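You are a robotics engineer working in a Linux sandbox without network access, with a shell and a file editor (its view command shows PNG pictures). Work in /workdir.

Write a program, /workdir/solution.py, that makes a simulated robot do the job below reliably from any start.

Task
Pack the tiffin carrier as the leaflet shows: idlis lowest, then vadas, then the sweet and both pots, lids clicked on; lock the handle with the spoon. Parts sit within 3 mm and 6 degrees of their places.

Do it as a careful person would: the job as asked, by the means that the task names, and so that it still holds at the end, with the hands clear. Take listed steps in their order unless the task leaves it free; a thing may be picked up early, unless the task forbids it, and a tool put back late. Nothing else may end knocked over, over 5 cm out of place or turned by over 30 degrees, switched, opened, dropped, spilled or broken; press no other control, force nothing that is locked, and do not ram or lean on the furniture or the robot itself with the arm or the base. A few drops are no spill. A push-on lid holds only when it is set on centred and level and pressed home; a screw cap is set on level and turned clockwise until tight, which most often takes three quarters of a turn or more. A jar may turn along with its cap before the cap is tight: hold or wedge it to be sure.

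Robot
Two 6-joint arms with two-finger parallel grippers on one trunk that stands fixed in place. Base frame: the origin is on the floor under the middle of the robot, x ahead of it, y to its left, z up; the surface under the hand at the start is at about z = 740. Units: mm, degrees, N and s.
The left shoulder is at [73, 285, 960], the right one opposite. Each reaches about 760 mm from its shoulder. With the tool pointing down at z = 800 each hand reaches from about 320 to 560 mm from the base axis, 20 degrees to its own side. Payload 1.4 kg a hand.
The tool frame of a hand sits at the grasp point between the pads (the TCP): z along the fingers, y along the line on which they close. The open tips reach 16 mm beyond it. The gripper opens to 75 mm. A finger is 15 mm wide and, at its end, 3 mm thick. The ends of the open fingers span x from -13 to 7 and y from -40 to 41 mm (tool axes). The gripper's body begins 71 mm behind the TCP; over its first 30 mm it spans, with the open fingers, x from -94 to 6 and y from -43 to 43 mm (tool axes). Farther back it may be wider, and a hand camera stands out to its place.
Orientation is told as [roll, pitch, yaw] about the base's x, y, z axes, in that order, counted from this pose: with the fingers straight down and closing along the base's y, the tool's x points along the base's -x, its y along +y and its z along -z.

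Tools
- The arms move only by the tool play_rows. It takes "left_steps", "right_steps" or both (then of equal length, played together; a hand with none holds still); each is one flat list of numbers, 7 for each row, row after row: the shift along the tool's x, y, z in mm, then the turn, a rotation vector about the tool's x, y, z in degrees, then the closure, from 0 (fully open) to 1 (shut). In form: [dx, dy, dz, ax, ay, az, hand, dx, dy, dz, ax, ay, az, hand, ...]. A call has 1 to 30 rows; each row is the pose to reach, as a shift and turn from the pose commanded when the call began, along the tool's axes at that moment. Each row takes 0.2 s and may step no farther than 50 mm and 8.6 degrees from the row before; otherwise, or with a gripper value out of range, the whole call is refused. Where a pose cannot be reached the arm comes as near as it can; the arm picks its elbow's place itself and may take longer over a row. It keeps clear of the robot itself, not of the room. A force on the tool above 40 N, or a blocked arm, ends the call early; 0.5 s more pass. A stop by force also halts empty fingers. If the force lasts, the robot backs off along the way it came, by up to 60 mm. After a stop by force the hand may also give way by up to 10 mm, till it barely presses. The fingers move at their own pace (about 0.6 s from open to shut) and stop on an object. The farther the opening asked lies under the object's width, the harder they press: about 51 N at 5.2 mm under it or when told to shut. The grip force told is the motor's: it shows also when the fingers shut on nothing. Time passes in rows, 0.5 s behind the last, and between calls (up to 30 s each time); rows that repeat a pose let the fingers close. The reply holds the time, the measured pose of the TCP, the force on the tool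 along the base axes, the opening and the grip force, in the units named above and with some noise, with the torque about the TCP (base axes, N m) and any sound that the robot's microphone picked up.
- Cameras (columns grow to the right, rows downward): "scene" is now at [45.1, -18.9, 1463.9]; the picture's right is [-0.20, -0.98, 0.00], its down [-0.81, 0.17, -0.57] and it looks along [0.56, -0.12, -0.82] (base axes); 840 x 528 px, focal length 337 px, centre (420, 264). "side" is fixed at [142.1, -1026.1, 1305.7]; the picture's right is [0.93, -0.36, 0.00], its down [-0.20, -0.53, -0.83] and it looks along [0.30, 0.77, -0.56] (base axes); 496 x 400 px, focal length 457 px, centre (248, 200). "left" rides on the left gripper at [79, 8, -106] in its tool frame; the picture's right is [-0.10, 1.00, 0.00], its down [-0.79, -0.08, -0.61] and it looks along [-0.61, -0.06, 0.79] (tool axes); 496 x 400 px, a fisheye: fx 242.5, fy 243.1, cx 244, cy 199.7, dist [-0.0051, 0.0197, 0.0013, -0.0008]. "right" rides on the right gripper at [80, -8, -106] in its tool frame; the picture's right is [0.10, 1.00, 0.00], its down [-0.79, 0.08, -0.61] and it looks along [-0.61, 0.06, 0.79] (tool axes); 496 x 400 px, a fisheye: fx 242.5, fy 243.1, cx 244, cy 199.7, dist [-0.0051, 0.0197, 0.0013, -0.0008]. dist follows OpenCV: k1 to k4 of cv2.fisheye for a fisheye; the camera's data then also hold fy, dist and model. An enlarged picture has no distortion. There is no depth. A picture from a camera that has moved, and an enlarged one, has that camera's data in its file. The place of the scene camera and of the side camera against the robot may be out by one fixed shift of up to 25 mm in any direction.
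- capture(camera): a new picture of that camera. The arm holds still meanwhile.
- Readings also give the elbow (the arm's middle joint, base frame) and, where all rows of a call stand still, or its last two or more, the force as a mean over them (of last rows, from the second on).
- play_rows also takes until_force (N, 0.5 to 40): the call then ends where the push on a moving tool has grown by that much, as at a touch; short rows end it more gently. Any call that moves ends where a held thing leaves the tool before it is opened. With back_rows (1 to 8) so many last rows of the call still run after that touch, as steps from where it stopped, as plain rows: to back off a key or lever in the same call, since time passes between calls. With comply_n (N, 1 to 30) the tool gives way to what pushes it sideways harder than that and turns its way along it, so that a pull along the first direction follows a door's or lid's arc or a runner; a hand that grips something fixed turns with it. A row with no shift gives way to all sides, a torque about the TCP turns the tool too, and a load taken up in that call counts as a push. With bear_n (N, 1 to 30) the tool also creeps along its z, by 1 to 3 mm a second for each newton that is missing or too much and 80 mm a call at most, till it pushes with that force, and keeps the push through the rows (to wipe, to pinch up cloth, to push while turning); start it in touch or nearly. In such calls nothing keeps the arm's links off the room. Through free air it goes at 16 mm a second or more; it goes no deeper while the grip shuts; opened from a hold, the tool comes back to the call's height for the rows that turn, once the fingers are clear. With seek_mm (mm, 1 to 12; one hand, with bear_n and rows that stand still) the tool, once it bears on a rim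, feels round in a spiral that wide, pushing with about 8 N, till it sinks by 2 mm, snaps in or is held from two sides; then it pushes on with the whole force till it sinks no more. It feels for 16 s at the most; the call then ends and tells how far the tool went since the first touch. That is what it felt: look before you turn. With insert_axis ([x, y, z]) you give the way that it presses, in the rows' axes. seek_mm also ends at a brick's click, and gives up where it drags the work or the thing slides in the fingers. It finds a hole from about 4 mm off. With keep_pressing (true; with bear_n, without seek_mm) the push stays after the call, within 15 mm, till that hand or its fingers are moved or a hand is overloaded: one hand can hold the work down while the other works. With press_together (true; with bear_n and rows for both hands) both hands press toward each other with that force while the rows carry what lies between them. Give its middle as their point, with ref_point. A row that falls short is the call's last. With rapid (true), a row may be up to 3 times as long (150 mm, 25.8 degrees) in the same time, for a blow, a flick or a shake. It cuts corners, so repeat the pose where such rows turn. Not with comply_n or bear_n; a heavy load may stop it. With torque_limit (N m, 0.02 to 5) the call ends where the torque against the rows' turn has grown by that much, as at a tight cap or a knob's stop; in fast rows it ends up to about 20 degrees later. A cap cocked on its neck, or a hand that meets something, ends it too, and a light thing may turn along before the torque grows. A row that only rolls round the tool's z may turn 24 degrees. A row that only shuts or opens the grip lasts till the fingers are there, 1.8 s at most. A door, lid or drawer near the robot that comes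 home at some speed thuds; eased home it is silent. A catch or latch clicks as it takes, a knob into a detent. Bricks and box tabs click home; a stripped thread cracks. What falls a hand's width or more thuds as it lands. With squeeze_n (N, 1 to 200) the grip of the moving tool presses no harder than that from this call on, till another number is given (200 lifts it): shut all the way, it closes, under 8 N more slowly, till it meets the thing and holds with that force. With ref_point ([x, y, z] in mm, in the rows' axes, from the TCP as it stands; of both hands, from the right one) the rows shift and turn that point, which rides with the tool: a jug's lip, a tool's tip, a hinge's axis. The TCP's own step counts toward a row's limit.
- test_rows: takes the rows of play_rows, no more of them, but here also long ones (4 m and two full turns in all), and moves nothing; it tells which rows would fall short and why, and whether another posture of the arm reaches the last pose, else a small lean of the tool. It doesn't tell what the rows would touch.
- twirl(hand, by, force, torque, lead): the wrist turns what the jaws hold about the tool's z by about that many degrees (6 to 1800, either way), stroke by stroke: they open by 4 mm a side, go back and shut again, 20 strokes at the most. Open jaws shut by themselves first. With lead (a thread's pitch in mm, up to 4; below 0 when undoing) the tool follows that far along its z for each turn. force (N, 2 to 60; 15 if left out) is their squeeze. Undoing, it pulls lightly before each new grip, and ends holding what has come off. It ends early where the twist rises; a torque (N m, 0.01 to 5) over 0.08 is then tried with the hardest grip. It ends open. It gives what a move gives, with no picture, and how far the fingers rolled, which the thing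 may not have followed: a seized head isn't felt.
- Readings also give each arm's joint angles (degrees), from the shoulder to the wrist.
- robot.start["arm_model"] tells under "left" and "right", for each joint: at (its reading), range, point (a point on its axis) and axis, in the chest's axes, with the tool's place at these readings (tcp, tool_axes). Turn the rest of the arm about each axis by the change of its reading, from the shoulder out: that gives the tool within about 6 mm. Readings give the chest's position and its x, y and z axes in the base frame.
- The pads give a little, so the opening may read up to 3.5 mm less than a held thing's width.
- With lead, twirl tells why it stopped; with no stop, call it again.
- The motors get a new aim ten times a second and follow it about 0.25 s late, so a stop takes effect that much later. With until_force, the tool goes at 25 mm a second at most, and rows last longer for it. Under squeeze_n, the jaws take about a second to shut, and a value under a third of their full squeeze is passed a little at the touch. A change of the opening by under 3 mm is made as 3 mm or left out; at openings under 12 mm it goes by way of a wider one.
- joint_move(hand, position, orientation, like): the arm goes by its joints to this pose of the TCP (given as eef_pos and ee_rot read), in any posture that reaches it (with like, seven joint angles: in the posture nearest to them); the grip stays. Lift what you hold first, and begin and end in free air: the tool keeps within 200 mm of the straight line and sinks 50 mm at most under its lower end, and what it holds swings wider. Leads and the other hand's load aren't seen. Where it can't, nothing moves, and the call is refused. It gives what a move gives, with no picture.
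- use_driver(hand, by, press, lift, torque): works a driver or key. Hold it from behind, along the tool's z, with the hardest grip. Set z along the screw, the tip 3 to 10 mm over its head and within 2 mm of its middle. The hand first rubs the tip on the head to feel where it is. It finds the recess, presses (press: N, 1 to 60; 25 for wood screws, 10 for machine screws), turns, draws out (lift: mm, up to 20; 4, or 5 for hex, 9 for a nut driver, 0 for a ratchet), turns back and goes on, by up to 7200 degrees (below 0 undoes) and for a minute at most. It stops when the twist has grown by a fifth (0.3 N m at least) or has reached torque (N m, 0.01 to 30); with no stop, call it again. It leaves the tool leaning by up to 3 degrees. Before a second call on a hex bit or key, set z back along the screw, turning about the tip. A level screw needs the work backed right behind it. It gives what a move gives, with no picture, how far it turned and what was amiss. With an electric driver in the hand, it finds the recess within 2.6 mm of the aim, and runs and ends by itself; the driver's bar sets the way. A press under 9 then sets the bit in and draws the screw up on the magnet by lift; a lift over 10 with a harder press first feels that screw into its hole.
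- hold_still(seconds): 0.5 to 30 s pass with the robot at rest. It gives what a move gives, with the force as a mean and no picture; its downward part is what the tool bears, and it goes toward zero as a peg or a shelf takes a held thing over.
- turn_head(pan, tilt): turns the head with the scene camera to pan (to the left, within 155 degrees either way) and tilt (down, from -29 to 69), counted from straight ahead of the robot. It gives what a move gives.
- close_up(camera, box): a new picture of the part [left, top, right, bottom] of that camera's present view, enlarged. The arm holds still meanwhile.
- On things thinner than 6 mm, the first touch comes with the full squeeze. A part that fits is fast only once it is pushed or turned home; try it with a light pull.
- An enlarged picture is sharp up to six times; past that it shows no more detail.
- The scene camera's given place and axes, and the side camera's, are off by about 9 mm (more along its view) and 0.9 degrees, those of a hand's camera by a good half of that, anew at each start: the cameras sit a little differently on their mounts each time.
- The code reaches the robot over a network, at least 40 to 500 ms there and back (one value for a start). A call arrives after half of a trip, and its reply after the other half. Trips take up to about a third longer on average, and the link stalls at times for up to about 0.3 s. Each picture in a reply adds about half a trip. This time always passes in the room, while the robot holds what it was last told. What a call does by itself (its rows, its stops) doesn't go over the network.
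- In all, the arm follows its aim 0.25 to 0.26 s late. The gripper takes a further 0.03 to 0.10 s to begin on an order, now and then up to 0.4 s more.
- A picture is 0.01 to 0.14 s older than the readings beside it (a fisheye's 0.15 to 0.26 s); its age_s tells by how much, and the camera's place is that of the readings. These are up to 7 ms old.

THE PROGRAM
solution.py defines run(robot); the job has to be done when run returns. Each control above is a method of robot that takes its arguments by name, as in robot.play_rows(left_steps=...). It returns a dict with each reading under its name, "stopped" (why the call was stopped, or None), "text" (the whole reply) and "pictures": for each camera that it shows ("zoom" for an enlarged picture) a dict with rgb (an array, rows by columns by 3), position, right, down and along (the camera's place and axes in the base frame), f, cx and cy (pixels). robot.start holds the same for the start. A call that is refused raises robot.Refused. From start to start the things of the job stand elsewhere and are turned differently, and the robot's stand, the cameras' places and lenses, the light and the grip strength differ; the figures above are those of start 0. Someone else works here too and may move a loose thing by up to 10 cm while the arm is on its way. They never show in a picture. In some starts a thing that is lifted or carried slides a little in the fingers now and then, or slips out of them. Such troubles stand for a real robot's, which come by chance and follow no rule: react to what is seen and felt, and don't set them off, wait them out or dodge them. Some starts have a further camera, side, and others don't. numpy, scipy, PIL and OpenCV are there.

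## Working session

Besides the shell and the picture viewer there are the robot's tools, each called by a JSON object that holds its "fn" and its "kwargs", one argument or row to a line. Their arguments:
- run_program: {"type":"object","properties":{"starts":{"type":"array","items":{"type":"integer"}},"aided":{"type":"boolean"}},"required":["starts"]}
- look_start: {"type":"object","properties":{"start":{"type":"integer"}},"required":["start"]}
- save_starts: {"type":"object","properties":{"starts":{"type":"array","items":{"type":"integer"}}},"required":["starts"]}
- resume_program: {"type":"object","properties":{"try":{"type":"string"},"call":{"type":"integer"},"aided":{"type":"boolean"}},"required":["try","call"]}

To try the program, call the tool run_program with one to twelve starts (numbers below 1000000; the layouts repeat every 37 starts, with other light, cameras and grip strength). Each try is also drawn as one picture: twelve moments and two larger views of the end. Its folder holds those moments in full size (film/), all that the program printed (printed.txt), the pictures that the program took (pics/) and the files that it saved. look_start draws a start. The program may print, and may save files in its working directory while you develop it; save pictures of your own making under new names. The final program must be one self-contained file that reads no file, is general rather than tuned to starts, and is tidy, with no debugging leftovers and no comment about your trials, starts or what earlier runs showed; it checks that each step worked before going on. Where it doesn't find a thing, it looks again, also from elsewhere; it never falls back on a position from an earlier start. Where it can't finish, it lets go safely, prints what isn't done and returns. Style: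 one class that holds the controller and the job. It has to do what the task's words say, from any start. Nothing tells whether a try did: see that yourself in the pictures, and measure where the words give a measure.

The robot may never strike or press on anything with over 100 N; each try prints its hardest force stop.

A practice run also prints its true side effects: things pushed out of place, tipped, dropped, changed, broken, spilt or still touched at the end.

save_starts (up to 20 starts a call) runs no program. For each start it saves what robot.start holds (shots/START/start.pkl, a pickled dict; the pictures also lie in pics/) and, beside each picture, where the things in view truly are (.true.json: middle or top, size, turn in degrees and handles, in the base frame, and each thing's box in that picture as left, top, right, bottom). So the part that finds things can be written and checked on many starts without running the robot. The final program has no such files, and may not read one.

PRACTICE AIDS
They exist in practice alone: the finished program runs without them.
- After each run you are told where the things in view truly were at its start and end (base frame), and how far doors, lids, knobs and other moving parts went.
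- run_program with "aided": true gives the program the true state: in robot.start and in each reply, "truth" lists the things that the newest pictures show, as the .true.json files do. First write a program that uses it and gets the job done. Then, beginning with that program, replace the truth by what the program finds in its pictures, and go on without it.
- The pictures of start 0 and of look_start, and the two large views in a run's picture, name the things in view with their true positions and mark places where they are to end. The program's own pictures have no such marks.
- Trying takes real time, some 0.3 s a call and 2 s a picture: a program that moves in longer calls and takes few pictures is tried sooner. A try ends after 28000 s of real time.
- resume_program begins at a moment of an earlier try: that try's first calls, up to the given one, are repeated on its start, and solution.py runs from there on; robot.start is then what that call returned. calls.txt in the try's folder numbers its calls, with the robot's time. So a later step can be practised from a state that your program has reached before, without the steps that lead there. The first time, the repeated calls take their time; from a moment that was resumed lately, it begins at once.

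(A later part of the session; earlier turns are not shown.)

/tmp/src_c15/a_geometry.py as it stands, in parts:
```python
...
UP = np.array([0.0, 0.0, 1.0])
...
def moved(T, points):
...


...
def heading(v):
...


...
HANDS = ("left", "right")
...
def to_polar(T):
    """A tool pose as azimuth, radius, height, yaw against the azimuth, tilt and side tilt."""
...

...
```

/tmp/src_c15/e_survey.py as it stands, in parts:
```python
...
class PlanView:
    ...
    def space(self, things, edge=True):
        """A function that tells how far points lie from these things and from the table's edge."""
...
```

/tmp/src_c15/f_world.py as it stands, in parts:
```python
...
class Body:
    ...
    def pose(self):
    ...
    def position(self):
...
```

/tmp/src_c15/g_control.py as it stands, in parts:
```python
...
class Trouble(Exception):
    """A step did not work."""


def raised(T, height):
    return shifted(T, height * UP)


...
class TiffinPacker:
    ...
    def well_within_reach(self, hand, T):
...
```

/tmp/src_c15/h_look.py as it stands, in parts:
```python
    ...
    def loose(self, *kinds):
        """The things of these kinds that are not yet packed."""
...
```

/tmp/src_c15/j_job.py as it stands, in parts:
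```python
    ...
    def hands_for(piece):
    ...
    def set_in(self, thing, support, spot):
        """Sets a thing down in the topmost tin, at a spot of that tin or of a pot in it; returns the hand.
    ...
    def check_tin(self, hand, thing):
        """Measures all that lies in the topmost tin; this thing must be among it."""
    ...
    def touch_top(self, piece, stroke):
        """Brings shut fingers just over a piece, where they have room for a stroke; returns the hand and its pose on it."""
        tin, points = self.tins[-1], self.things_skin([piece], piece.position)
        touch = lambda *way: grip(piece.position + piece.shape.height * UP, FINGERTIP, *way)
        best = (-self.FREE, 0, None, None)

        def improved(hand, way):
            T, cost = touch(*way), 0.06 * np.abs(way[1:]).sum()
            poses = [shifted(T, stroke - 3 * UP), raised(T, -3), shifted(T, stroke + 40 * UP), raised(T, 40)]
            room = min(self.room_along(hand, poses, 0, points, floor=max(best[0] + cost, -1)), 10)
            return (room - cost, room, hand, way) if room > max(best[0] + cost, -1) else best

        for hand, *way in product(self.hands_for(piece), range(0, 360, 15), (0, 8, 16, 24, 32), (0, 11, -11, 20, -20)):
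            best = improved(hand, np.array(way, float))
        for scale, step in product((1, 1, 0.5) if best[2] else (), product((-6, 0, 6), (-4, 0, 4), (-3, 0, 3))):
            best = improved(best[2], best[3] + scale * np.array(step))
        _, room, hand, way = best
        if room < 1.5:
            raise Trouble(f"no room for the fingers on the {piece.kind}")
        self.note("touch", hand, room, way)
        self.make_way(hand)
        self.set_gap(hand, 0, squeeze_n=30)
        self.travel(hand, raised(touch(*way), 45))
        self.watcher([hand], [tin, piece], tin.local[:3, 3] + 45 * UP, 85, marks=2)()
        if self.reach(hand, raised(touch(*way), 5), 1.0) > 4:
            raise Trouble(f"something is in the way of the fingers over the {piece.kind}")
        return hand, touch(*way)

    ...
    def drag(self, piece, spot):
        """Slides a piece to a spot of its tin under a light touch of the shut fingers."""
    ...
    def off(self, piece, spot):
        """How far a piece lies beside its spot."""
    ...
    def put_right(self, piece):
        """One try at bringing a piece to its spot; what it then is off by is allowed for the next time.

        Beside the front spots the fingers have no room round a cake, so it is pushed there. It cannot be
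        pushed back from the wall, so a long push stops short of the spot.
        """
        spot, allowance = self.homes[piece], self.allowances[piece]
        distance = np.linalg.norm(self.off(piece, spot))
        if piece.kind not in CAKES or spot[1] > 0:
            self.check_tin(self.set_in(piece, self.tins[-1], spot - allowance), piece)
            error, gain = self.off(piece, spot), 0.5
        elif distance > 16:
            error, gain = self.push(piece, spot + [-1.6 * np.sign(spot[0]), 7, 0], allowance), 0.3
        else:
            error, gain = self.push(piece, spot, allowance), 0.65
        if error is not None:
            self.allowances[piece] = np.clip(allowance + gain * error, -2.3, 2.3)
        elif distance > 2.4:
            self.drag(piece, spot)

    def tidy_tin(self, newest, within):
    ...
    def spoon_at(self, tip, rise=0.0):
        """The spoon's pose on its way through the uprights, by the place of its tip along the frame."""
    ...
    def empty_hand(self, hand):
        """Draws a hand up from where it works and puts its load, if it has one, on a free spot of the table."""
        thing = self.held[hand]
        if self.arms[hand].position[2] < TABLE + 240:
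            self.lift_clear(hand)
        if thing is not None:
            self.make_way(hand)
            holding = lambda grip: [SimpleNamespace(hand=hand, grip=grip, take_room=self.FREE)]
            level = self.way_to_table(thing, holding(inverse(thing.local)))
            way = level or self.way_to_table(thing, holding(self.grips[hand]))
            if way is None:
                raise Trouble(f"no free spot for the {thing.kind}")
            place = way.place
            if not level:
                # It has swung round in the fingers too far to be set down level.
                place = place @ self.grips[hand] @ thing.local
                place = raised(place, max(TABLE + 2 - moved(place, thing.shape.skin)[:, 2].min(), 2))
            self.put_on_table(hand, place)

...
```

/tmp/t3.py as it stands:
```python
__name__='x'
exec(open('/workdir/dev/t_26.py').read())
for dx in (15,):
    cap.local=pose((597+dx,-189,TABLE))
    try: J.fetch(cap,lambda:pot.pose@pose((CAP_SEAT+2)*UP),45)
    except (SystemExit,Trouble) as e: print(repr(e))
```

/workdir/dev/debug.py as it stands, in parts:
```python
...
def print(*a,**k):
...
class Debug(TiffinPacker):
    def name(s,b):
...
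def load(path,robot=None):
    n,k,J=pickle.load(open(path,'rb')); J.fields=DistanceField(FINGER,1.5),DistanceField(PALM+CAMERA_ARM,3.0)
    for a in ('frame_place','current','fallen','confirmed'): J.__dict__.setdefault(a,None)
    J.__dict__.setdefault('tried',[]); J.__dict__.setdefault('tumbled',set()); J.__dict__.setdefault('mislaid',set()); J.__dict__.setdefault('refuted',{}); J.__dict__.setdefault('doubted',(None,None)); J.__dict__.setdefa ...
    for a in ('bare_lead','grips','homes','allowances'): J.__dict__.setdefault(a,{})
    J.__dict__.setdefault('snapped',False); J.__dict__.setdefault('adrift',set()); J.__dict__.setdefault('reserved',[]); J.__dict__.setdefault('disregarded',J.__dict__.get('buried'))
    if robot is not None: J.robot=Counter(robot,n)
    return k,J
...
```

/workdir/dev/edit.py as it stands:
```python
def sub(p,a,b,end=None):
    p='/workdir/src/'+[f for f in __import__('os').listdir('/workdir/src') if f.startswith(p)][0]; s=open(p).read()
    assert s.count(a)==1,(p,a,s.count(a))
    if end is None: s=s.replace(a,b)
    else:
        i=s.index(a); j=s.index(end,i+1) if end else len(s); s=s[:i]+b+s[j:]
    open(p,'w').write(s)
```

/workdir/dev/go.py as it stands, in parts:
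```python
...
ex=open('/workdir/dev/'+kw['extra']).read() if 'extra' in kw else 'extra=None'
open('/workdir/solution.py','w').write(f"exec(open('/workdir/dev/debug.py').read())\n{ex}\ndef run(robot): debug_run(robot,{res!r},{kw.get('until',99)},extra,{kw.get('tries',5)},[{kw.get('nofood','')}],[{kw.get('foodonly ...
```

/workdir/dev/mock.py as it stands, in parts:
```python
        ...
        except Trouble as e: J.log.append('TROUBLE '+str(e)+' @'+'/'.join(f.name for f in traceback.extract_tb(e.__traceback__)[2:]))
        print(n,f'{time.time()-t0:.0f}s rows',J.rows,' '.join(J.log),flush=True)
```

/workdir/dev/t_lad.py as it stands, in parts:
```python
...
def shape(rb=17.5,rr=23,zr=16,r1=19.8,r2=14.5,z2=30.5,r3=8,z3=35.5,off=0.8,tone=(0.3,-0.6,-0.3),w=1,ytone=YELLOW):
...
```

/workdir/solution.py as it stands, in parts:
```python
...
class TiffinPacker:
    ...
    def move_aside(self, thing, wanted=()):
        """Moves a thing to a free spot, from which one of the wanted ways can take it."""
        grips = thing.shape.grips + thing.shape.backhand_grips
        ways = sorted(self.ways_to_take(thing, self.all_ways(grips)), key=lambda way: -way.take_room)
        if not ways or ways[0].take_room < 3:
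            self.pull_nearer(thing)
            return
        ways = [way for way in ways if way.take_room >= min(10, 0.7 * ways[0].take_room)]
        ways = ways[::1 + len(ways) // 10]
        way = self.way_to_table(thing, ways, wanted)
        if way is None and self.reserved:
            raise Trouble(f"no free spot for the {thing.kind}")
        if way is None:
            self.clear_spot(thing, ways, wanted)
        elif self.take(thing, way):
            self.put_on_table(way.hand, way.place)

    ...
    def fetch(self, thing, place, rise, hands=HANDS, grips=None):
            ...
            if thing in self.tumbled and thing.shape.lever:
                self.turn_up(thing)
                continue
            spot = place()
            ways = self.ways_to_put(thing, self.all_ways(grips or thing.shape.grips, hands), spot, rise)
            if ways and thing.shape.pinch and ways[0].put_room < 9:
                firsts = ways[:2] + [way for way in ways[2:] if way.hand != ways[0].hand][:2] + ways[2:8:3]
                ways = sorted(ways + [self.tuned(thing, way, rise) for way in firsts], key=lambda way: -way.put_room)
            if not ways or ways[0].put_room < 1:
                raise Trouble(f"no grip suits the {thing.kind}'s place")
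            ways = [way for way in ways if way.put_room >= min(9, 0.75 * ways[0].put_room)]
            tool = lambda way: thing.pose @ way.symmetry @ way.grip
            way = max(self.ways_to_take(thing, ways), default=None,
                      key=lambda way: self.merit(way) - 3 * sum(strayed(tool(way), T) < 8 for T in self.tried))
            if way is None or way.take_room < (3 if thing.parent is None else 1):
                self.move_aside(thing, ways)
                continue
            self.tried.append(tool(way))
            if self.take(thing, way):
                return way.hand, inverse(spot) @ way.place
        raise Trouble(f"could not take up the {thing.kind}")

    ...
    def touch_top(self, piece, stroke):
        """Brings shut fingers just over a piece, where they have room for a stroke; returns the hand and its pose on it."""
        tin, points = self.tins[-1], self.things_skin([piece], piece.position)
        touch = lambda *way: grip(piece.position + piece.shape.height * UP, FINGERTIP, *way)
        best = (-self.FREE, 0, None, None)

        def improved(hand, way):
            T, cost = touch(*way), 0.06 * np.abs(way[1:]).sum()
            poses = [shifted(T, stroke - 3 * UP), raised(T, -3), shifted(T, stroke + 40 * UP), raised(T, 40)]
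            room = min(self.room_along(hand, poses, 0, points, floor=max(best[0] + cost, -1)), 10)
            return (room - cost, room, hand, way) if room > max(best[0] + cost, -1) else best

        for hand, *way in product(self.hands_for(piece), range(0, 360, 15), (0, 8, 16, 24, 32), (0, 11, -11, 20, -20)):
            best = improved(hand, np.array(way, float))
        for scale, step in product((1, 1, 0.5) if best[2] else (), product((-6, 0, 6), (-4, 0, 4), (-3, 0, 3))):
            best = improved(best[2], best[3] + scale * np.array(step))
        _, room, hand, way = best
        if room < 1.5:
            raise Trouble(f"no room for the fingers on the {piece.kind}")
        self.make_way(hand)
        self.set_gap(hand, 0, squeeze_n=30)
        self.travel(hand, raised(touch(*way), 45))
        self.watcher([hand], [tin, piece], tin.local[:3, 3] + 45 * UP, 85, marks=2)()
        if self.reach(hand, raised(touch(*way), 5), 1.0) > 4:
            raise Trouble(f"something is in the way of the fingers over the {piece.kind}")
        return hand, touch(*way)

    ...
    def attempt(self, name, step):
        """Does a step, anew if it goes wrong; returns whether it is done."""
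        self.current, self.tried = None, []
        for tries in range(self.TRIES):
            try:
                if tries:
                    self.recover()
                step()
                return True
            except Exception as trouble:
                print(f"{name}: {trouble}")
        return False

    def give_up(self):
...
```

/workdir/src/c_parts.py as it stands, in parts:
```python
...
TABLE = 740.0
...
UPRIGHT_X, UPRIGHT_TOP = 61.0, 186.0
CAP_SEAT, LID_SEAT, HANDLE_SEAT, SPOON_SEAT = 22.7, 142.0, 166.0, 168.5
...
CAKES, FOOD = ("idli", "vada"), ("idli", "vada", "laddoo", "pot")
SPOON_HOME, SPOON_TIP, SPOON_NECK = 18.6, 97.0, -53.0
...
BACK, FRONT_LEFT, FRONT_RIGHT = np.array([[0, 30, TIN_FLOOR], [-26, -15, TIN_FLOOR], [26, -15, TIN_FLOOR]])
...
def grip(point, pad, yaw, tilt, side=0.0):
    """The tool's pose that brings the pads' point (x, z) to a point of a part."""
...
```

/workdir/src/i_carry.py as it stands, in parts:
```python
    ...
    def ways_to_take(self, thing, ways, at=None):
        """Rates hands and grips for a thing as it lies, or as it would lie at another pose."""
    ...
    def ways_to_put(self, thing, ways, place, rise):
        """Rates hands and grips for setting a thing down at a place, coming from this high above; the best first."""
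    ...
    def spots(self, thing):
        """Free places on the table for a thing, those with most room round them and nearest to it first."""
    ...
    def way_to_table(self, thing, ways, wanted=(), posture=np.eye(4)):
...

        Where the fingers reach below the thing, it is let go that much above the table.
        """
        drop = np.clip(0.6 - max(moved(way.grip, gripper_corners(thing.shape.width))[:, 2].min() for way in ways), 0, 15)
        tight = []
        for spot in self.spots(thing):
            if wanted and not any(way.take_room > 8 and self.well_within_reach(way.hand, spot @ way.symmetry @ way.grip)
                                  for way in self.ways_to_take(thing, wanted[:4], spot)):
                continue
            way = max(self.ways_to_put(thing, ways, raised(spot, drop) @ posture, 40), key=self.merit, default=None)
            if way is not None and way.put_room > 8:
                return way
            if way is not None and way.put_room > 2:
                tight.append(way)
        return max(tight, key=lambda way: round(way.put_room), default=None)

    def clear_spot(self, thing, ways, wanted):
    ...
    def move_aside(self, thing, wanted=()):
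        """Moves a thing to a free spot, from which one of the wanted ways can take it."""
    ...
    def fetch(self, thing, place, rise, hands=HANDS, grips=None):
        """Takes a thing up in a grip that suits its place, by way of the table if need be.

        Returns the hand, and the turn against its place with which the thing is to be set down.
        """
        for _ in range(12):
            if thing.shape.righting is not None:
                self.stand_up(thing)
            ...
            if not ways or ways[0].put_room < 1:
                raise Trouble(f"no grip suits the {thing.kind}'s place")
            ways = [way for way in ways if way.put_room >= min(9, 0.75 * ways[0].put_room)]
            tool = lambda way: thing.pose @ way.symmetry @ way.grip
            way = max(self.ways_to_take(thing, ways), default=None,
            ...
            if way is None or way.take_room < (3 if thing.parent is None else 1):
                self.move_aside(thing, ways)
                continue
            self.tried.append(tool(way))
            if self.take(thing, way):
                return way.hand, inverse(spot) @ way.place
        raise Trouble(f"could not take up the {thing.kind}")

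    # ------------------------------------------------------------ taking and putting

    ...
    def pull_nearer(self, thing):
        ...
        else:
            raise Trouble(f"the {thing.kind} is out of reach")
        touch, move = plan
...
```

```bash
cd /workdir; cat > /tmp/e2.py <<'EOF'
exec(open('/workdir/dev/edit.py').read())
sub('g', '''    """A step did not work."""
''', '''    """A step did not work."""


class NoRoom(Trouble):
    """No way was found to do a step; nothing has been moved for it."""
''')
sub('i', '''        tight = []
        for spot in self.spots(thing):
            if wanted and not any(way.take_room > 8 and self.well_within_reach(way.hand, spot @ way.symmetry @ way.grip)
                                  for way in self.ways_to_take(thing, wanted[:4], spot)):
                continue
            way = max(self.ways_to_put(thing, ways, raised(spot, drop) @ posture, 40), key=self.merit, default=None)
            if way is not None and way.put_room > 8:
                return way
            if way is not None and way.put_room > 2:
                tight.append(way)
        return max(tight, key=lambda way: round(way.put_room), default=None)
''', '''        unlike = {(way.hand, *way.grip[:3].ravel().round()): way for way in wanted}
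        wanted = [way for hand in HANDS for way in [way for way in unlike.values() if way.hand == hand][:4]]
        best, best_room = None, 2
        for spot in self.spots(thing):
            onward = max((way.take_room for way in self.ways_to_take(thing, wanted, spot)
                          if self.well_within_reach(way.hand, spot @ way.symmetry @ way.grip)), default=0 if wanted else 9)
            if onward <= max(best_room, 3.5):
                continue
            way = max(self.ways_to_put(thing, ways, raised(spot, drop) @ posture, 40), key=self.merit, default=None)
            if way is not None and min(way.put_room, onward) > best_room:
                best, best_room = way, np.ceil(min(way.put_room, onward))
            if best_room > 8:
                break
        return best
''')
sub('i', '''        if way is None:
            raise Trouble(f"no free spot for the {thing.kind}")
        self.reserved''', '''        if way is None:
            raise NoRoom(f"no free spot for the {thing.kind}")
        self.reserved''')
sub('i', '''            raise Trouble(f"the {thing.kind} is out of reach")''', '''            raise NoRoom(f"the fingers cannot get at the {thing.kind}")''')
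sub('i', '''                raise Trouble(f"no grip suits the {thing.kind}'s place")
            ways = [way for way in ways if way.put_room >= min(9, 0.75 * ways[0].put_room)]
''', '''                raise NoRoom(f"no grip suits the {thing.kind}'s place")
            ways = [way for way in ways if way.put_room >= share * min(9, 0.75 * ways[0].put_room)]
''')
sub('i', '''        for _ in range(12):
            if thing.shape.righting is not None:''', '''        share = 1.0
        for _ in range(12):
            if thing.shape.righting is not None:''')
sub('i', '''                self.move_aside(thing, ways)
                continue
            self.tried''', '''                try:
                    self.move_aside(thing, ways)
                except NoRoom:
                    if share < 1:
                        raise
                    share = 0.4
                continue
            self.tried''')
sub('i', '''        Returns the hand, and the turn against its place with which the thing is to be set down.
''', '''        Returns the hand, and the turn against its place with which the thing is to be set down.
        Grips with less room at the place count only if the thing cannot be taken in a better one.
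''')
sub('j', '''            raise Trouble(f"no room for the fingers on the {piece.kind}")''', '''            raise NoRoom(f"no room for the fingers on the {piece.kind}")''')
sub('j', '''        distance = np.linalg.norm(self.off(piece, spot))
        if piece.kind not in CAKES or spot[1] > 0:
            self.check_tin(self.set_in(piece, self.tins[-1], spot - allowance), piece)
            error, gain = self.off(piece, spot), 0.5
''', '''        distance, error = np.linalg.norm(self.off(piece, spot)), None
        if piece.kind not in CAKES or spot[1] > 0:
            with suppress(NoRoom):
                self.check_tin(self.set_in(piece, self.tins[-1], spot - allowance), piece)
                error, gain = self.off(piece, spot), 0.5
''')
sub('j', '''        elif distance > 2.4:
            self.drag(piece, spot)
''', '''            return
        if distance > (2.4 if piece.kind in CAKES else 2.8) and piece.kind != "pot":
            with suppress(NoRoom):
                self.drag(piece, spot)
                return
        self.check_tin(self.hands_for(piece)[-1], piece)
''')
EOF
python /tmp/e2.py; python /tmp/t3.py 2>&1 | tail -3; sed -n '/def put_right/,/def put_in/p' src/j_job.py; sed -n '/def travel/,/^    def park/p' src/g_control.py;  sed -n '/def make_way/,/^    def /p' src/g_control.py; ls runs/*/ck19.pkl runs/*/ck12.pkl | tr '\n' ' '
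```

```text
TAKE [('r', np.float64(26.0), np.float64(0.0), np.float64(39.0), np.float64(37.1))] [ 560. -180.  740.]
3.014930248260498
SystemExit()
    def put_right(self, piece):
        """One try at bringing a piece to its spot; what it then is off by is allowed for the next time.

        Beside the front spots the fingers have no room round a cake, so it is pushed there. It cannot be
        pushed back from the wall, so a long push stops short of the spot.
        """
        spot, allowance = self.homes[piece], self.allowances[piece]
        distance, error = np.linalg.norm(self.off(piece, spot)), None
        if piece.kind not in CAKES or spot[1] > 0:
            with suppress(NoRoom):
                self.check_tin(self.set_in(piece, self.tins[-1], spot - allowance), piece)
                error, gain = self.off(piece, spot), 0.5
        elif distance > 16:
            error, gain = self.push(piece, spot + [-1.6 * np.sign(spot[0]), 7, 0], allowance), 0.3
        else:
            error, gain = self.push(piece, spot, allowance), 0.65
        if error is not None:
            self.allowances[piece] = np.clip(allowance + gain * error, -2.3, 2.3)
            return
        if distance > (2.4 if piece.kind in CAKES else 2.8) and piece.kind != "pot":
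            with suppress(NoRoom):
                self.drag(piece, spot)
                return
        self.check_tin(self.hands_for(piece)[-1], piece)

    def tidy_tin(self, newest, within):
        """Moves the pieces in the topmost tin till all lie at their spots, the newest one within so much if it can."""
        for attempt in range(11):
            excess = {piece: np.linalg.norm(self.off(piece, self.homes[piece]))
                      - min((within if piece is newest else 2.3) + 0.15 * attempt, 2.9)
                      for piece in self.contents() if piece in self.homes}
            self.note("off", *[self.off(piece, self.homes[piece])[:2] for piece in excess], self.allowances[newest][:2])
            worst = max(excess, key=excess.get)
            if excess[worst] < 0:
                return
            self.put_right(worst)
        raise Trouble(f"the {worst.kind} is not at its place")

    def put_in(self, kind, spot, first=None):
    def travel(self, hand, goal, enter=True):
        """Goes to a pose by a way that keeps the hand and its load clear of everything.

        Tight places are left and entered slowly and in a straight line; without enter it stops before that.
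        """
        arm, load, room, goal = self.arms[hand], self.held[hand], self.room_for(hand), self.eased(hand, goal)
        out, into = self.way_out(hand, arm.pose, room), self.way_out(hand, goal, room)[::-1]

        def lowest(T):
            return min(T[2, 3] - 15, np.inf if load is None else (T @ load.local)[2, 3]) - TABLE

        def is_clear(share, T):
            away = np.linalg.norm(ends[:, :3] - T[:3, 3], axis=1)
            return (lowest(T) > share * min(62, (ends[:, 4] - 3 + 0.4 * away).min())
                    and room(T) > share * min(22, (0.7 * ends[:, 3] + 0.1 * away).min()))

        ends = np.array([np.r_[T[:3, 3], room(T), lowest(T)] for T in (out[-1], into[0])])
        for share in (1, 0.6, 0.3):
            middle = self.route(hand, (out[-1], into[0]), partial(is_clear, share))
            if middle is not None:
                break
        else:
            raise Trouble(f"no clear way for the {hand} arm")
        if hand in self.adrift:
            self.play(hand, out[1:] + out[-1:], shake=True)
            self.anchor(hand)
            out = out[-1:]
        path = out[1:] + [blend(out[-1], middle[0], 0.4)] + middle[:-1] + [blend(([out[-1]] + middle)[-2], into[0], 0.6)]
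        if not self.play(hand, path + into[:1] + (into if enter else into[:1])):
            raise Trouble(f"the {hand} arm was stopped on its way")

    def park(self, hand):
    def make_way(self, hand):
        """Takes the other arm out of this one's room."""
        self.park(HANDS[hand == "left"])
runs/023_start10/ck12.pkl runs/023_start11/ck12.pkl runs/026_start10/ck12.pkl runs/026_start11/ck19.pkl runs/026_start7/ck12.pkl runs/028_start1/ck12.pkl runs/028_start1/ck19.pkl runs/032_start14/ck12.pkl runs/032_start14/ck19.pkl runs/032_start2/ck12.pkl runs/032_start2/ck19.pkl runs/032_start41/ck12.pkl runs/032_start41/ck19.pkl runs/033_start49/ck12.pkl runs/033_start49/ck19.pkl runs/033_start52/ck12.pkl runs/033_start52/ck19.pkl runs/033_start55/ck12.pkl runs/033_start56/ck12.pkl runs/036_start74/ck12.pkl runs/036_start74/ck19.pkl runs/036_start77/ck12.pkl runs/036_start77/ck19.pkl runs/036_start92/ck12.pkl runs/036_start92/ck19.pkl runs/036_start93/ck12.pkl runs/039_start42/ck12.pkl runs/039_start43/ck12.pkl runs/039_start44/ck12.pkl runs/039_start44/ck19.pkl runs/039_start46/ck12.pkl runs/039_start46/ck19.pkl 
```

```bash
cd /workdir; cat > /tmp/e3.py <<'EOF'
exec(open('/workdir/dev/edit.py').read())
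sub('j', '''        self.check_tin(self.hands_for(piece)[-1], piece)
''', '''        hand = self.hands_for(piece)[-1]
        self.make_way(hand)
        self.check_tin(hand, piece)
''')
EOF
python /tmp/e3.py; grep "^STEP" runs/039_start44/log.txt | tail -1; grep "^STEP" runs/036_start77/log.txt | tail -1
cat > dev/stress.py <<'EOF'
# planning only: things are teleported; small things lie at random places
exec(open('/workdir/dev/debug.py').read())
BOX={'cap':(270,680,-600,150),'pot':(270,620,-600,150),'laddoo':(270,620,-500,150),'lid':(450,800,-620,-330),'handle':(330,600,-600,-280),'spoon':(270,470,-600,-350)}
class P(TiffinPacker):
    def note(s,*a): pass
    def take(s,thing,way,*a):
        s.log.append(f"{thing.kind}:{way.hand[0]}{to_polar(way.grip)[4]:.0f}({way.take_room:.0f},{getattr(way,'put_room',0):.0f})"); return True
    def put_on_table(s,hand,place): s.log.append(f'>[{place[0,3]:.0f},{place[1,3]:.0f}]'); s.moving.local=pose(np.r_[place[:2,3],TABLE],yaw=heading(place[:,0]))
    def move_aside(s,thing,wanted=()):
        s.moving=thing; super().move_aside(thing,wanted)
    def make_way(s,h): pass
    def set_gap(s,*a,**k): pass
    def travel(s,*a,**k): pass
    def sure_of(s,*a): return True
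    def reach(s,*a,**k): return 0
    def glide(s,*a,**k): pass
    def play(s,*a,**k): s.log.append('PULL')
    def look_at(s,*a,**k): return True
rng=np.random.default_rng(int(sys.argv[1])); runs=['036_start74','036_start77','036_start92','039_start44','039_start46','033_start49','033_start52','032_start14','032_start2','032_start41']
STEP={'laddoo':12,'pot':13,'pot2':14,'cap':15,'cap2':16,'lid':17,'handle':18,'spoon':19}
end=time.time()+float(sys.argv[2])
while time.time()<end:
    run=rng.choice(runs); name=rng.choice(list(STEP)); kind=name.rstrip('2')
    f=f'/workdir/runs/{run}/ck{STEP[name]}.pkl'
    if not os.path.exists(f): continue
    k,J=load(f); J.__class__=P; J.log=[]; J.tried=[]; J.body_margin=5.; J.reply=dict(J.reply)
    if not J.loose(kind): continue
    t=J.loose(kind)[0]; space=J.view.space([o for o in J.things if o is not t and not (kind=='spoon' and o.kind=='rest')])
    for _ in range(200):
        b=BOX[kind]; T=pose((rng.uniform(*b[:2]),rng.uniform(*b[2:]),TABLE+(11 if kind=='spoon' and 0 else 0)),yaw=rng.uniform(0,360))
        if space(moved(T,t.shape.footprint)).min()>12 and space(T[:3,3])[0]>12: break
    else: continue
    t.local=T; tin=J.tins[-1]; F=J.frame; t0=time.time()
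    try:
        if kind in('pot','laddoo'): sp={'laddoo':BACK,'pot':FRONT_LEFT,'pot2':FRONT_RIGHT}[name]; J.fetch(t,lambda:tin.pose@pose(sp),61)
        elif kind=='cap':
            sp=FRONT_LEFT if name=='cap' else FRONT_RIGHT
            pot=min((x for x in J.things if x.kind=='pot'),key=lambda p:np.linalg.norm(p.position-moved(tin.pose,sp))); J.fetch(t,lambda:pot.pose@pose((CAP_SEAT+2)*UP),36)
        elif kind=='lid': J.fetch(t,lambda:raised(F.pose,LID_SEAT),59)
        elif kind=='handle': J.fetch(t,lambda:raised(F.pose,HANDLE_SEAT),35,('right',))
        else: J.fetch(t,lambda:J.spoon_at(UPRIGHT_X+20),20,('right',),[grip(np.array([SPOON_NECK+8,0,3]),(4.5,13.5),0,tilt) for tilt in (34,38)])
        res='ok'
    except Trouble as e: res='FAIL '+str(e)
    print(res,run,name,T[:2,3].round(),round(heading(T[:,0])),'frame',F.position[:2].round(),f'{time.time()-t0:.0f}s',' '.join(J.log),flush=True)
EOF
(timeout 200 python dev/stress.py 1 120 > /tmp/s1.txt 2>&1 &); timeout 200 python dev/stress.py 2 120 > /tmp/s2.txt 2>&1; cat /tmp/s1.txt /tmp/s2.txt | cut -c1-220
```

```text
STEP 21 clearing the hands call 1076 t 2423 real 4376 cpu 315
STEP 21 clearing the hands call 1106 t 2554 real 3972 cpu 293
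ok 039_start46 cap2 [ 398. -283.] -62 frame [391.   8.] 3s cap:r14(29,5)
ok 036_start92 cap [ 491. -353.] -76 frame [404. -28.] 2s cap:r38(25,5)
ok 036_start77 pot2 [ 429. -499.] 145 frame [ 363. -129.] 2s pot:r8(23,6)
ok 032_start41 pot [ 524. -194.] 100 frame [ 340. -171.] 2s pot:r42(17,9)
ok 032_start14 pot [ 609. -213.] 42 frame [458. -57.] 2s pot:r42(29,9)
ok 039_start46 cap2 [ 588. -140.] -30 frame [391.   8.] 5s cap:r18(27,39) >[560,-140] cap:r14(39,5)
ok 039_start46 laddoo [ 455. -201.] 22 frame [391.   7.] 3s laddoo:l44(18,8)
ok 039_start46 lid [ 748. -448.] 94 frame [392.   7.] 4s PULL lid:r38(36,16)
ok 039_start44 handle [ 468. -437.] -89 frame [ 373. -141.] 0s handle:r20(39,28)
ok 036_start74 pot [557. -88.] -77 frame [ 371. -143.] 3s pot:r42(30,9)
ok 032_start2 pot [ 551. -457.] 29 frame [ 370. -152.] 2s pot:r42(14,9)
ok 036_start92 handle [ 563. -320.] 170 frame [405. -29.] 0s handle:r20(39,29)
ok 033_start52 pot2 [ 562. -389.] 77 frame [408. -62.] 3s pot:r8(16,6)
ok 033_start52 lid [ 619. -361.] 152 frame [409. -61.] 0s lid:r26(39,16)
ok 033_start49 cap2 [280. -95.] -29 frame [ 379. -107.] 5s cap:r-34(5,18) >[280,-200] cap:r0(16,5)
ok 032_start41 handle [ 569. -389.] 88 frame [ 341. -170.] 0s handle:r10(39,27)
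ok 033_start52 handle [ 387. -334.] 23 frame [408. -63.] 0s handle:r20(39,29)
ok 032_start14 handle [ 517. -543.] 143 frame [455. -57.] 0s handle:r20(39,29)
ok 033_start49 laddoo [ 460. -372.] -1 frame [ 378. -107.] 2s laddoo:r44(13,8)
ok 036_start74 pot [ 360. -545.] 93 frame [ 371. -143.] 2s pot:r42(15,9)
ok 032_start41 handle [ 518. -559.] 135 frame [ 341. -170.] 0s handle:r20(39,29)
ok 036_start74 cap [ 543. -258.] -149 frame [ 371. -142.] 3s cap:r38(25,5)
ok 039_start46 handle [ 486. -289.] -81 frame [391.   6.] 0s handle:r20(39,23)
ok 036_start77 handle [ 535. -409.] -30 frame [ 361. -125.] 0s handle:r20(39,29)
ok 032_start41 lid [ 625. -598.] 176 frame [ 340. -171.] 1s lid:r38(27,16)
ok 033_start49 pot [322. 124.] 145 frame [ 377. -108.] 3s pot:r42(29,9)
ok 032_start14 pot2 [ 564. -307.] -9 frame [456. -57.] 3s pot:r8(34,6)
ok 036_start74 lid [ 588. -347.] 72 frame [ 372. -142.] 1s lid:r18(39,17)
ok 036_start74 spoon [ 422. -510.] -129 frame [ 373. -144.] 0s spoon:r34(5,29)
ok 033_start52 cap [ 426. -222.] 6 frame [408. -62.] 3s cap:r38(25,5)
ok 036_start77 cap [ 668. -386.] -91 frame [ 363. -129.] 3s cap:r38(25,5)
ok 032_start2 cap [ 618. -146.] -70 frame [ 370. -153.] 2s cap:r38(24,5)
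ok 032_start14 lid [ 577. -399.] 10 frame [456. -56.] 0s lid:r18(39,17)
ok 036_start77 cap [ 422. -242.] 46 frame [ 363. -129.] 2s cap:r4(16,5)
ok 039_start44 pot [ 467. -309.] -75 frame [ 370. -143.] 2s pot:r42(22,9)
ok 033_start49 cap2 [623. -51.] -143 frame [ 379. -107.] 2s cap:l44(11,4)
ok 036_start92 pot2 [ 607. -195.] -81 frame [405. -27.] 5s pot:r18(21,39) >[560,-240] pot:r8(37,6)
ok 036_start74 cap2 [ 521. -575.] 67 frame [ 371. -142.] 2s cap:r14(35,5)
ok 039_start44 lid [ 650. -574.] -17 frame [ 371. -140.] 0s lid:r44(20,14)
ok 032_start2 pot [549. -96.] -56 frame [ 370. -152.] 2s pot:r42(29,9)
FAIL the fingers cannot get at the spoon 039_start44 spoon [ 289. -450.] 94 frame [ 373. -141.] 0s 
ok 033_start52 pot2 [ 498. -145.] 12 frame [408. -62.] 2s pot:r8(16,6)
ok 036_start74 cap [ 551. -483.] 139 frame [ 371. -142.] 2s cap:r38(25,5)
ok 036_start77 laddoo [ 388. -414.] 139 frame [ 363. -129.] 2s laddoo:r44(18,8)
ok 039_start46 pot2 [ 576. -286.] 30 frame [391.   7.] 2s pot:r8(6,7)
ok 032_start2 spoon [ 394. -571.] 41 frame [ 369. -153.] 1s spoon:r10(10,17) >[420,-580] spoon:r34(19,22)
ok 032_start41 cap [645. -97.] -111 frame [ 340. -170.] 2s cap:r38(25,5)
ok 032_start2 pot [ 534. -551.] 60 frame [ 370. -152.] 2s pot:r42(22,9)
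ok 032_start41 pot2 [ 463. -182.] 180 frame [ 339. -171.] 2s pot:r8(16,7)
ok 039_start44 cap [506. 125.] 165 frame [ 371. -142.] 2s cap:r38(25,5)
ok 032_start2 pot2 [ 504. -283.] -132 frame [ 370. -153.] 3s pot:r8(39,6)
FAIL no grip suits the spoon's place 032_start41 spoon [ 407. -502.] 67 frame [ 339. -173.] 0s 
ok 039_start44 pot2 [ 567. -117.] 146 frame [ 371. -142.] 8s pot:r18(19,20) >[520,-120] pot:r8(21,6)
ok 033_start49 cap2 [ 636. -140.] -61 frame [ 379. -107.] 9s cap:r32(35,31) >[560,-100] cap:r0(17,5)
ok 039_start46 cap [ 554. -346.] -172 frame [390.   7.] 2s cap:r38(15,5)
ok 036_start74 pot [ 538. -295.] 71 frame [ 371. -143.] 2s pot:r42(30,9)
ok 032_start41 pot [ 428. -234.] -137 frame [ 340. -171.] 5s pot:r-14(14,24) >[460,-240] pot:r42(19,9)
ok 033_start52 cap2 [654. -37.] -153 frame [408. -62.] 7s cap:r38(11,23) >[560,-120] cap:r14(26,5)
ok 032_start2 cap2 [ 553. -184.] 15 frame [ 369. -153.] 3s cap:r10(27,5)
ok 032_start14 pot2 [595. -12.] 5 frame [456. -57.] 9s pot:r38(14,28) >[560,-160] pot:r8(22,6)
ok 036_start74 pot2 [ 381. -563.] 140 frame [ 370. -142.] 3s pot:r8(18,6)
ok 032_start41 pot2 [ 453. -595.] 53 frame [ 339. -171.] 2s pot:r8(39,7)
ok 032_start41 pot [ 424. -373.] -139 frame [ 340. -171.] 2s pot:r42(15,9)
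ok 036_start74 pot2 [588. 121.] 21 frame [ 370. -142.] 8s pot:l26(39,31) >[500,-60] pot:r8(14,6)
ok 033_start52 pot [586.  50.] -74 frame [408. -63.] 2s pot:r42(30,9)
ok 036_start92 laddoo [ 612. -100.] 31 frame [406. -28.] 2s laddoo:r44(18,8)
ok 036_start77 pot2 [ 487. -311.] 161 frame [ 363. -129.] 3s pot:r8(39,6)
ok 033_start49 handle [ 552. -425.] -75 frame [ 380. -106.] 0s handle:r20(39,29)
ok 039_start46 cap [ 670. -146.] -12 frame [390.   7.] 3s cap:r38(25,5)
ok 032_start2 laddoo [ 579. -136.] -103 frame [ 369. -152.] 2s laddoo:r44(18,8)
ok 033_start52 pot [ 462. -383.] 38 frame [408. -63.] 2s pot:r42(30,9)
ok 033_start49 laddoo [587. -64.] 74 frame [ 378. -107.] 2s laddoo:l44(18,8)
ok 039_start46 pot2 [609. 108.] 88 frame [391.   7.] 7s pot:l26(31,18) >[440,-120] pot:r8(22,7)
ok 039_start46 lid [ 576. -418.] 31 frame [392.   7.] 0s lid:r18(39,17)
ok 032_start14 cap [ 635. -419.] 55 frame [456. -57.] 2s cap:r38(25,5)
ok 032_start41 cap [503. 120.] -104 frame [ 340. -170.] 2s cap:r38(25,5)
ok 036_start77 lid [ 790. -542.] 93 frame [ 365. -124.] 6s PULL PULL lid:r38(36,16)
ok 033_start49 cap [ 333. -212.] -116 frame [ 378. -106.] 2s cap:r38(15,5)
ok 036_start74 cap [645. -47.] -42 frame [ 371. -142.] 2s cap:r38(25,5)
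ok 032_start2 laddoo [ 607. -491.] -76 frame [ 369. -152.] 2s laddoo:r44(18,8)
ok 033_start52 lid [ 768. -542.] -103 frame [409. -61.] 3s PULL lid:r44(17,14)
```

```bash
cd /workdir; python - <<'EOF'
s=open('dev/stress.py').read()
s=s.replace("name=rng.choice(list(STEP))","name=rng.choice(sys.argv[3:] or list(STEP))")
s=s.replace("yaw=rng.uniform(0,360))\n","yaw=rng.uniform(0,360))\n        if kind=='spoon': T=pose((rng.uniform(262,420),rng.uniform(-580,-380),TABLE+11),yaw=rng.uniform(65,115))\n")
s=s.replace("    t.local=T;","    if kind=='spoon': J.loose('rest')[0].local=T@pose((17,0,-11))\n    t.local=T;")
s=s.replace("'032_start41']","'036_start93','028_start1']").replace("'cap':(270,680","'cap':(255,700").replace("'pot':(270,620","'pot':(255,660")
open('dev/stress.py','w').write(s)
EOF
(timeout 200 python dev/stress.py 3 100 cap cap2 pot pot2 laddoo > /tmp/s1.txt 2>&1 &); timeout 200 python dev/stress.py 4 40 spoon > /tmp/s2.txt 2>&1; timeout 200 python dev/stress.py 5 55 lid handle > /tmp/s3.txt 2>&1; sleep 6; grep -c ^ok /tmp/s?.txt; grep -hv ^ok /tmp/s?.txt | cut -c1-220; grep -h ">" /tmp/s2.txt | head
```

```text
/tmp/s1.txt:31
/tmp/s2.txt:19
/tmp/s3.txt:47
ok 032_start14 spoon [ 358. -505.] 105 frame [455. -57.] 2s spoon:r0(7,28) >[460,-500] spoon:r34(19,26)
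ok 028_start1 spoon [ 405. -485.] 87 frame [462. -56.] 2s spoon:r0(8,39) >[500,-480] spoon:r34(19,25)
ok 036_start77 spoon [ 409. -544.] 95 frame [ 360. -126.] 2s spoon:r0(8,29) >[500,-540] spoon:r34(19,39)
ok 032_start2 spoon [ 283. -480.] 90 frame [ 369. -153.] 2s spoon:r0(8,28) >[360,-480] spoon:r34(19,22)
ok 033_start49 spoon [ 344. -452.] 112 frame [ 381. -106.] 2s spoon:r0(8,39) >[440,-460] spoon:r34(19,27)
ok 033_start49 spoon [ 369. -485.] 76 frame [ 381. -106.] 2s spoon:r0(8,39) >[440,-540] spoon:r34(19,27)
ok 033_start52 spoon [ 335. -508.] 74 frame [409. -63.] 2s spoon:r0(8,39) >[420,-540] spoon:r34(19,19)
ok 028_start1 spoon [ 379. -572.] 111 frame [462. -56.] 1s spoon:r0(5,10) >[480,-580] spoon:r34(19,25)
ok 036_start92 spoon [ 405. -501.] 80 frame [403. -30.] 1s spoon:r0(8,39) >[500,-500] spoon:r34(19,27)
ok 036_start74 spoon [ 407. -533.] 69 frame [ 373. -144.] 1s spoon:r0(8,39) >[480,-580] spoon:r34(19,29)
```

```bash
cd /workdir; cat > /tmp/e4.py <<'EOF'
exec(open('/workdir/dev/edit.py').read())
sub('g', '''    """No way was found to do a step; nothing has been moved for it."""''', '''    """No way with enough room was found; the next attempt at the step asks for less."""''')
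sub('i', "ways[0].put_room < 1:\n", "ways[0].put_room < self.caution:\n")
sub('i', "way.take_room < (3 if thing.parent is None else 1):", "way.take_room < self.caution * (3 if thing.parent is None else 1):")
sub('i', "if not ways or ways[0].take_room < 3:", "if not ways or ways[0].take_room < 3 * self.caution:")
sub('i', "        best, best_room = None, 2\n", "        best, best_room = None, 2 * self.caution\n")
sub('i', "if onward <= max(best_room, 3.5):", "if onward <= max(best_room, 3.5 * self.caution):")
sub('j', "        if room < 1.5:\n", "        if room < 1.5 * self.caution:\n")
sub('j', '''        raise Trouble(f"the {worst.kind} is not at its place")''', '''        raise NoRoom(f"the {worst.kind} is not at its place")''')
sub('j', "        self.current, self.tried = None, []\n        for tries", "        self.current, self.tried, self.caution = None, [], 1.0\n        for tries")
sub('j', '''                print(f"{name}: {trouble}")
        return False''', '''                print(f"{name}: {trouble}")
                self.caution *= 0.5 if isinstance(trouble, NoRoom) else 1
        return False''')
EOF
python /tmp/e4.py; sed -n 8,48p src/g_control.py; ls -l --time-style=full-iso runs/045_start2*/solution.py runs/045_start2*/film.png | awk '{print $7,$9}'
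```

```text
class NoRoom(Trouble):
    """No way with enough room was found; the next attempt at the step asks for less."""


def raised(T, height):
    return shifted(T, height * UP)


def strayed(A, B):
    """How far two poses are apart, in millimetres or degrees."""
    way = to_vector(inverse(A) @ B)
    return max(np.linalg.norm(way[:3]), np.linalg.norm(way[3:]))


def turns_of(shape):
    """The turns after which a shape looks the same."""
    return [pose(yaw=yaw) for yaw in np.arange(0, 360, shape.period or 10)]


class TiffinPacker:
    PARKED = {"left": [70, 255, 50, 0, 16, 0], "right": [-85, 255, 50, 0, 16, 0]}
    HEAD_POSES = ((-15, 55), (-38, 58), (8, 58))
    FREE, ROOMY, LIGHT, TRIES = 1e3, 19.0, 9.0, 7

    def __init__(self, robot):
        self.robot, self.world, self.things, self.disregarded = robot, Estimate(), [], set()
        self.arms, self.cameras, self.lenses, self.mounts, self.command = {}, {}, {}, {}, {}
        self.held = dict.fromkeys(HANDS)
        self.closure = dict.fromkeys(HANDS, 0.0)
        self.lead, self.bare_lead, self.grips = dict.fromkeys(HANDS, np.zeros(6)), {}, {}
        self.fields = DistanceField(FINGER, 1.5), DistanceField(PALM + CAMERA_ARM, 3.0)
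        self.reply, self.view, self.tins, self.reserved = robot.start, None, [], []
        self.frame = self.frame_place = self.current = self.fallen = None
        self.snapped, self.adrift, self.tried, self.homes, self.allowances = False, set(), [], {}, {}
        self.body_margin, self.mislaid, self.tumbled, self.refuted, self.doubted = 5.0, set(), set(), {}, (None, None)
        for hand in HANDS:
            shoulder = self.world.add(Body(pose(SHOULDER[hand])), [10, 5, 5, 0.5, 0.8, 0.2])
            self.arms[hand] = self.world.add(Arm(shoulder), np.r_[Arm.OFFSET, Arm.PLAY])
            self.lenses[hand], self.command[hand] = robot.start["pictures"][hand], self.reading(hand)
            self.mounts[hand] = inverse(self.reading(hand)) @ camera_pose(self.lenses[hand])
00:00:00.000000000 runs/045_start24/film.png
14:21:58.460430303 runs/045_start24/solution.py
00:00:00.000000000 runs/045_start25/film.png
14:21:59.621464301 runs/045_start25/solution.py
00:00:00.000000000 runs/045_start26/film.png
14:21:59.899118225 runs/045_start26/solution.py
00:00:00.000000000 runs/045_start27/film.png
14:21:59.482004788 runs/045_start27/solution.py
```

```bash
cd /workdir; cat > /tmp/e5.py <<'EOF'
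exec(open('/workdir/dev/edit.py').read())
sub('g', "        self.body_margin, self.mislaid, self.tumbled, self.refuted, self.doubted = 5.0, set(), set(), {}, (None, None)\n",
 "        self.mislaid, self.tumbled, self.refuted, self.doubted = set(), set(), {}, (None, None)\n        self.body_margin, self.caution = 5.0, 1.0\n")
EOF
python /tmp/e5.py; sed -i "s/    J.__dict__.setdefault('tried',\[\]);/    J.__dict__.setdefault('caution',1.); J.__dict__.setdefault('tried',[]);/" dev/debug.py; python /tmp/t3.py 2>&1 | tail -3; timeout 100 python dev/stress.py 7 15 | cut -c1-150; python dev/build.py; cp solution.py /tmp/sol_v3.py; ls -l --time-style=full-iso runs/045_start2*/printed.txt | awk '{print $7,$9}'
```

```text
TAKE [('r', np.float64(26.0), np.float64(0.0), np.float64(39.0), np.float64(37.1))] [ 560. -180.  740.]
1.8900668621063232
SystemExit()
ok 028_start1 lid [ 764. -395.] 81 frame [462. -54.] 3s PULL lid:r38(36,16)
ok 036_start74 pot2 [ 578. -249.] 109 frame [ 370. -142.] 2s pot:r8(18,6)
ok 039_start44 pot2 [ 358. -266.] -178 frame [ 371. -142.] 2s pot:r8(14,6)
ok 033_start52 cap2 [698.  -6.] -136 frame [408. -62.] 15s PULL cap:r44(11,11) >[560,-120] cap:r14(26,5)
2740 lines; longest 136 ; over 130: 4
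15:03:44.832405938 runs/045_start24/printed.txt
15:10:38.256401919 runs/045_start25/printed.txt
15:09:36.408402520 runs/045_start26/printed.txt
15:11:51.708401205 runs/045_start27/printed.txt
```

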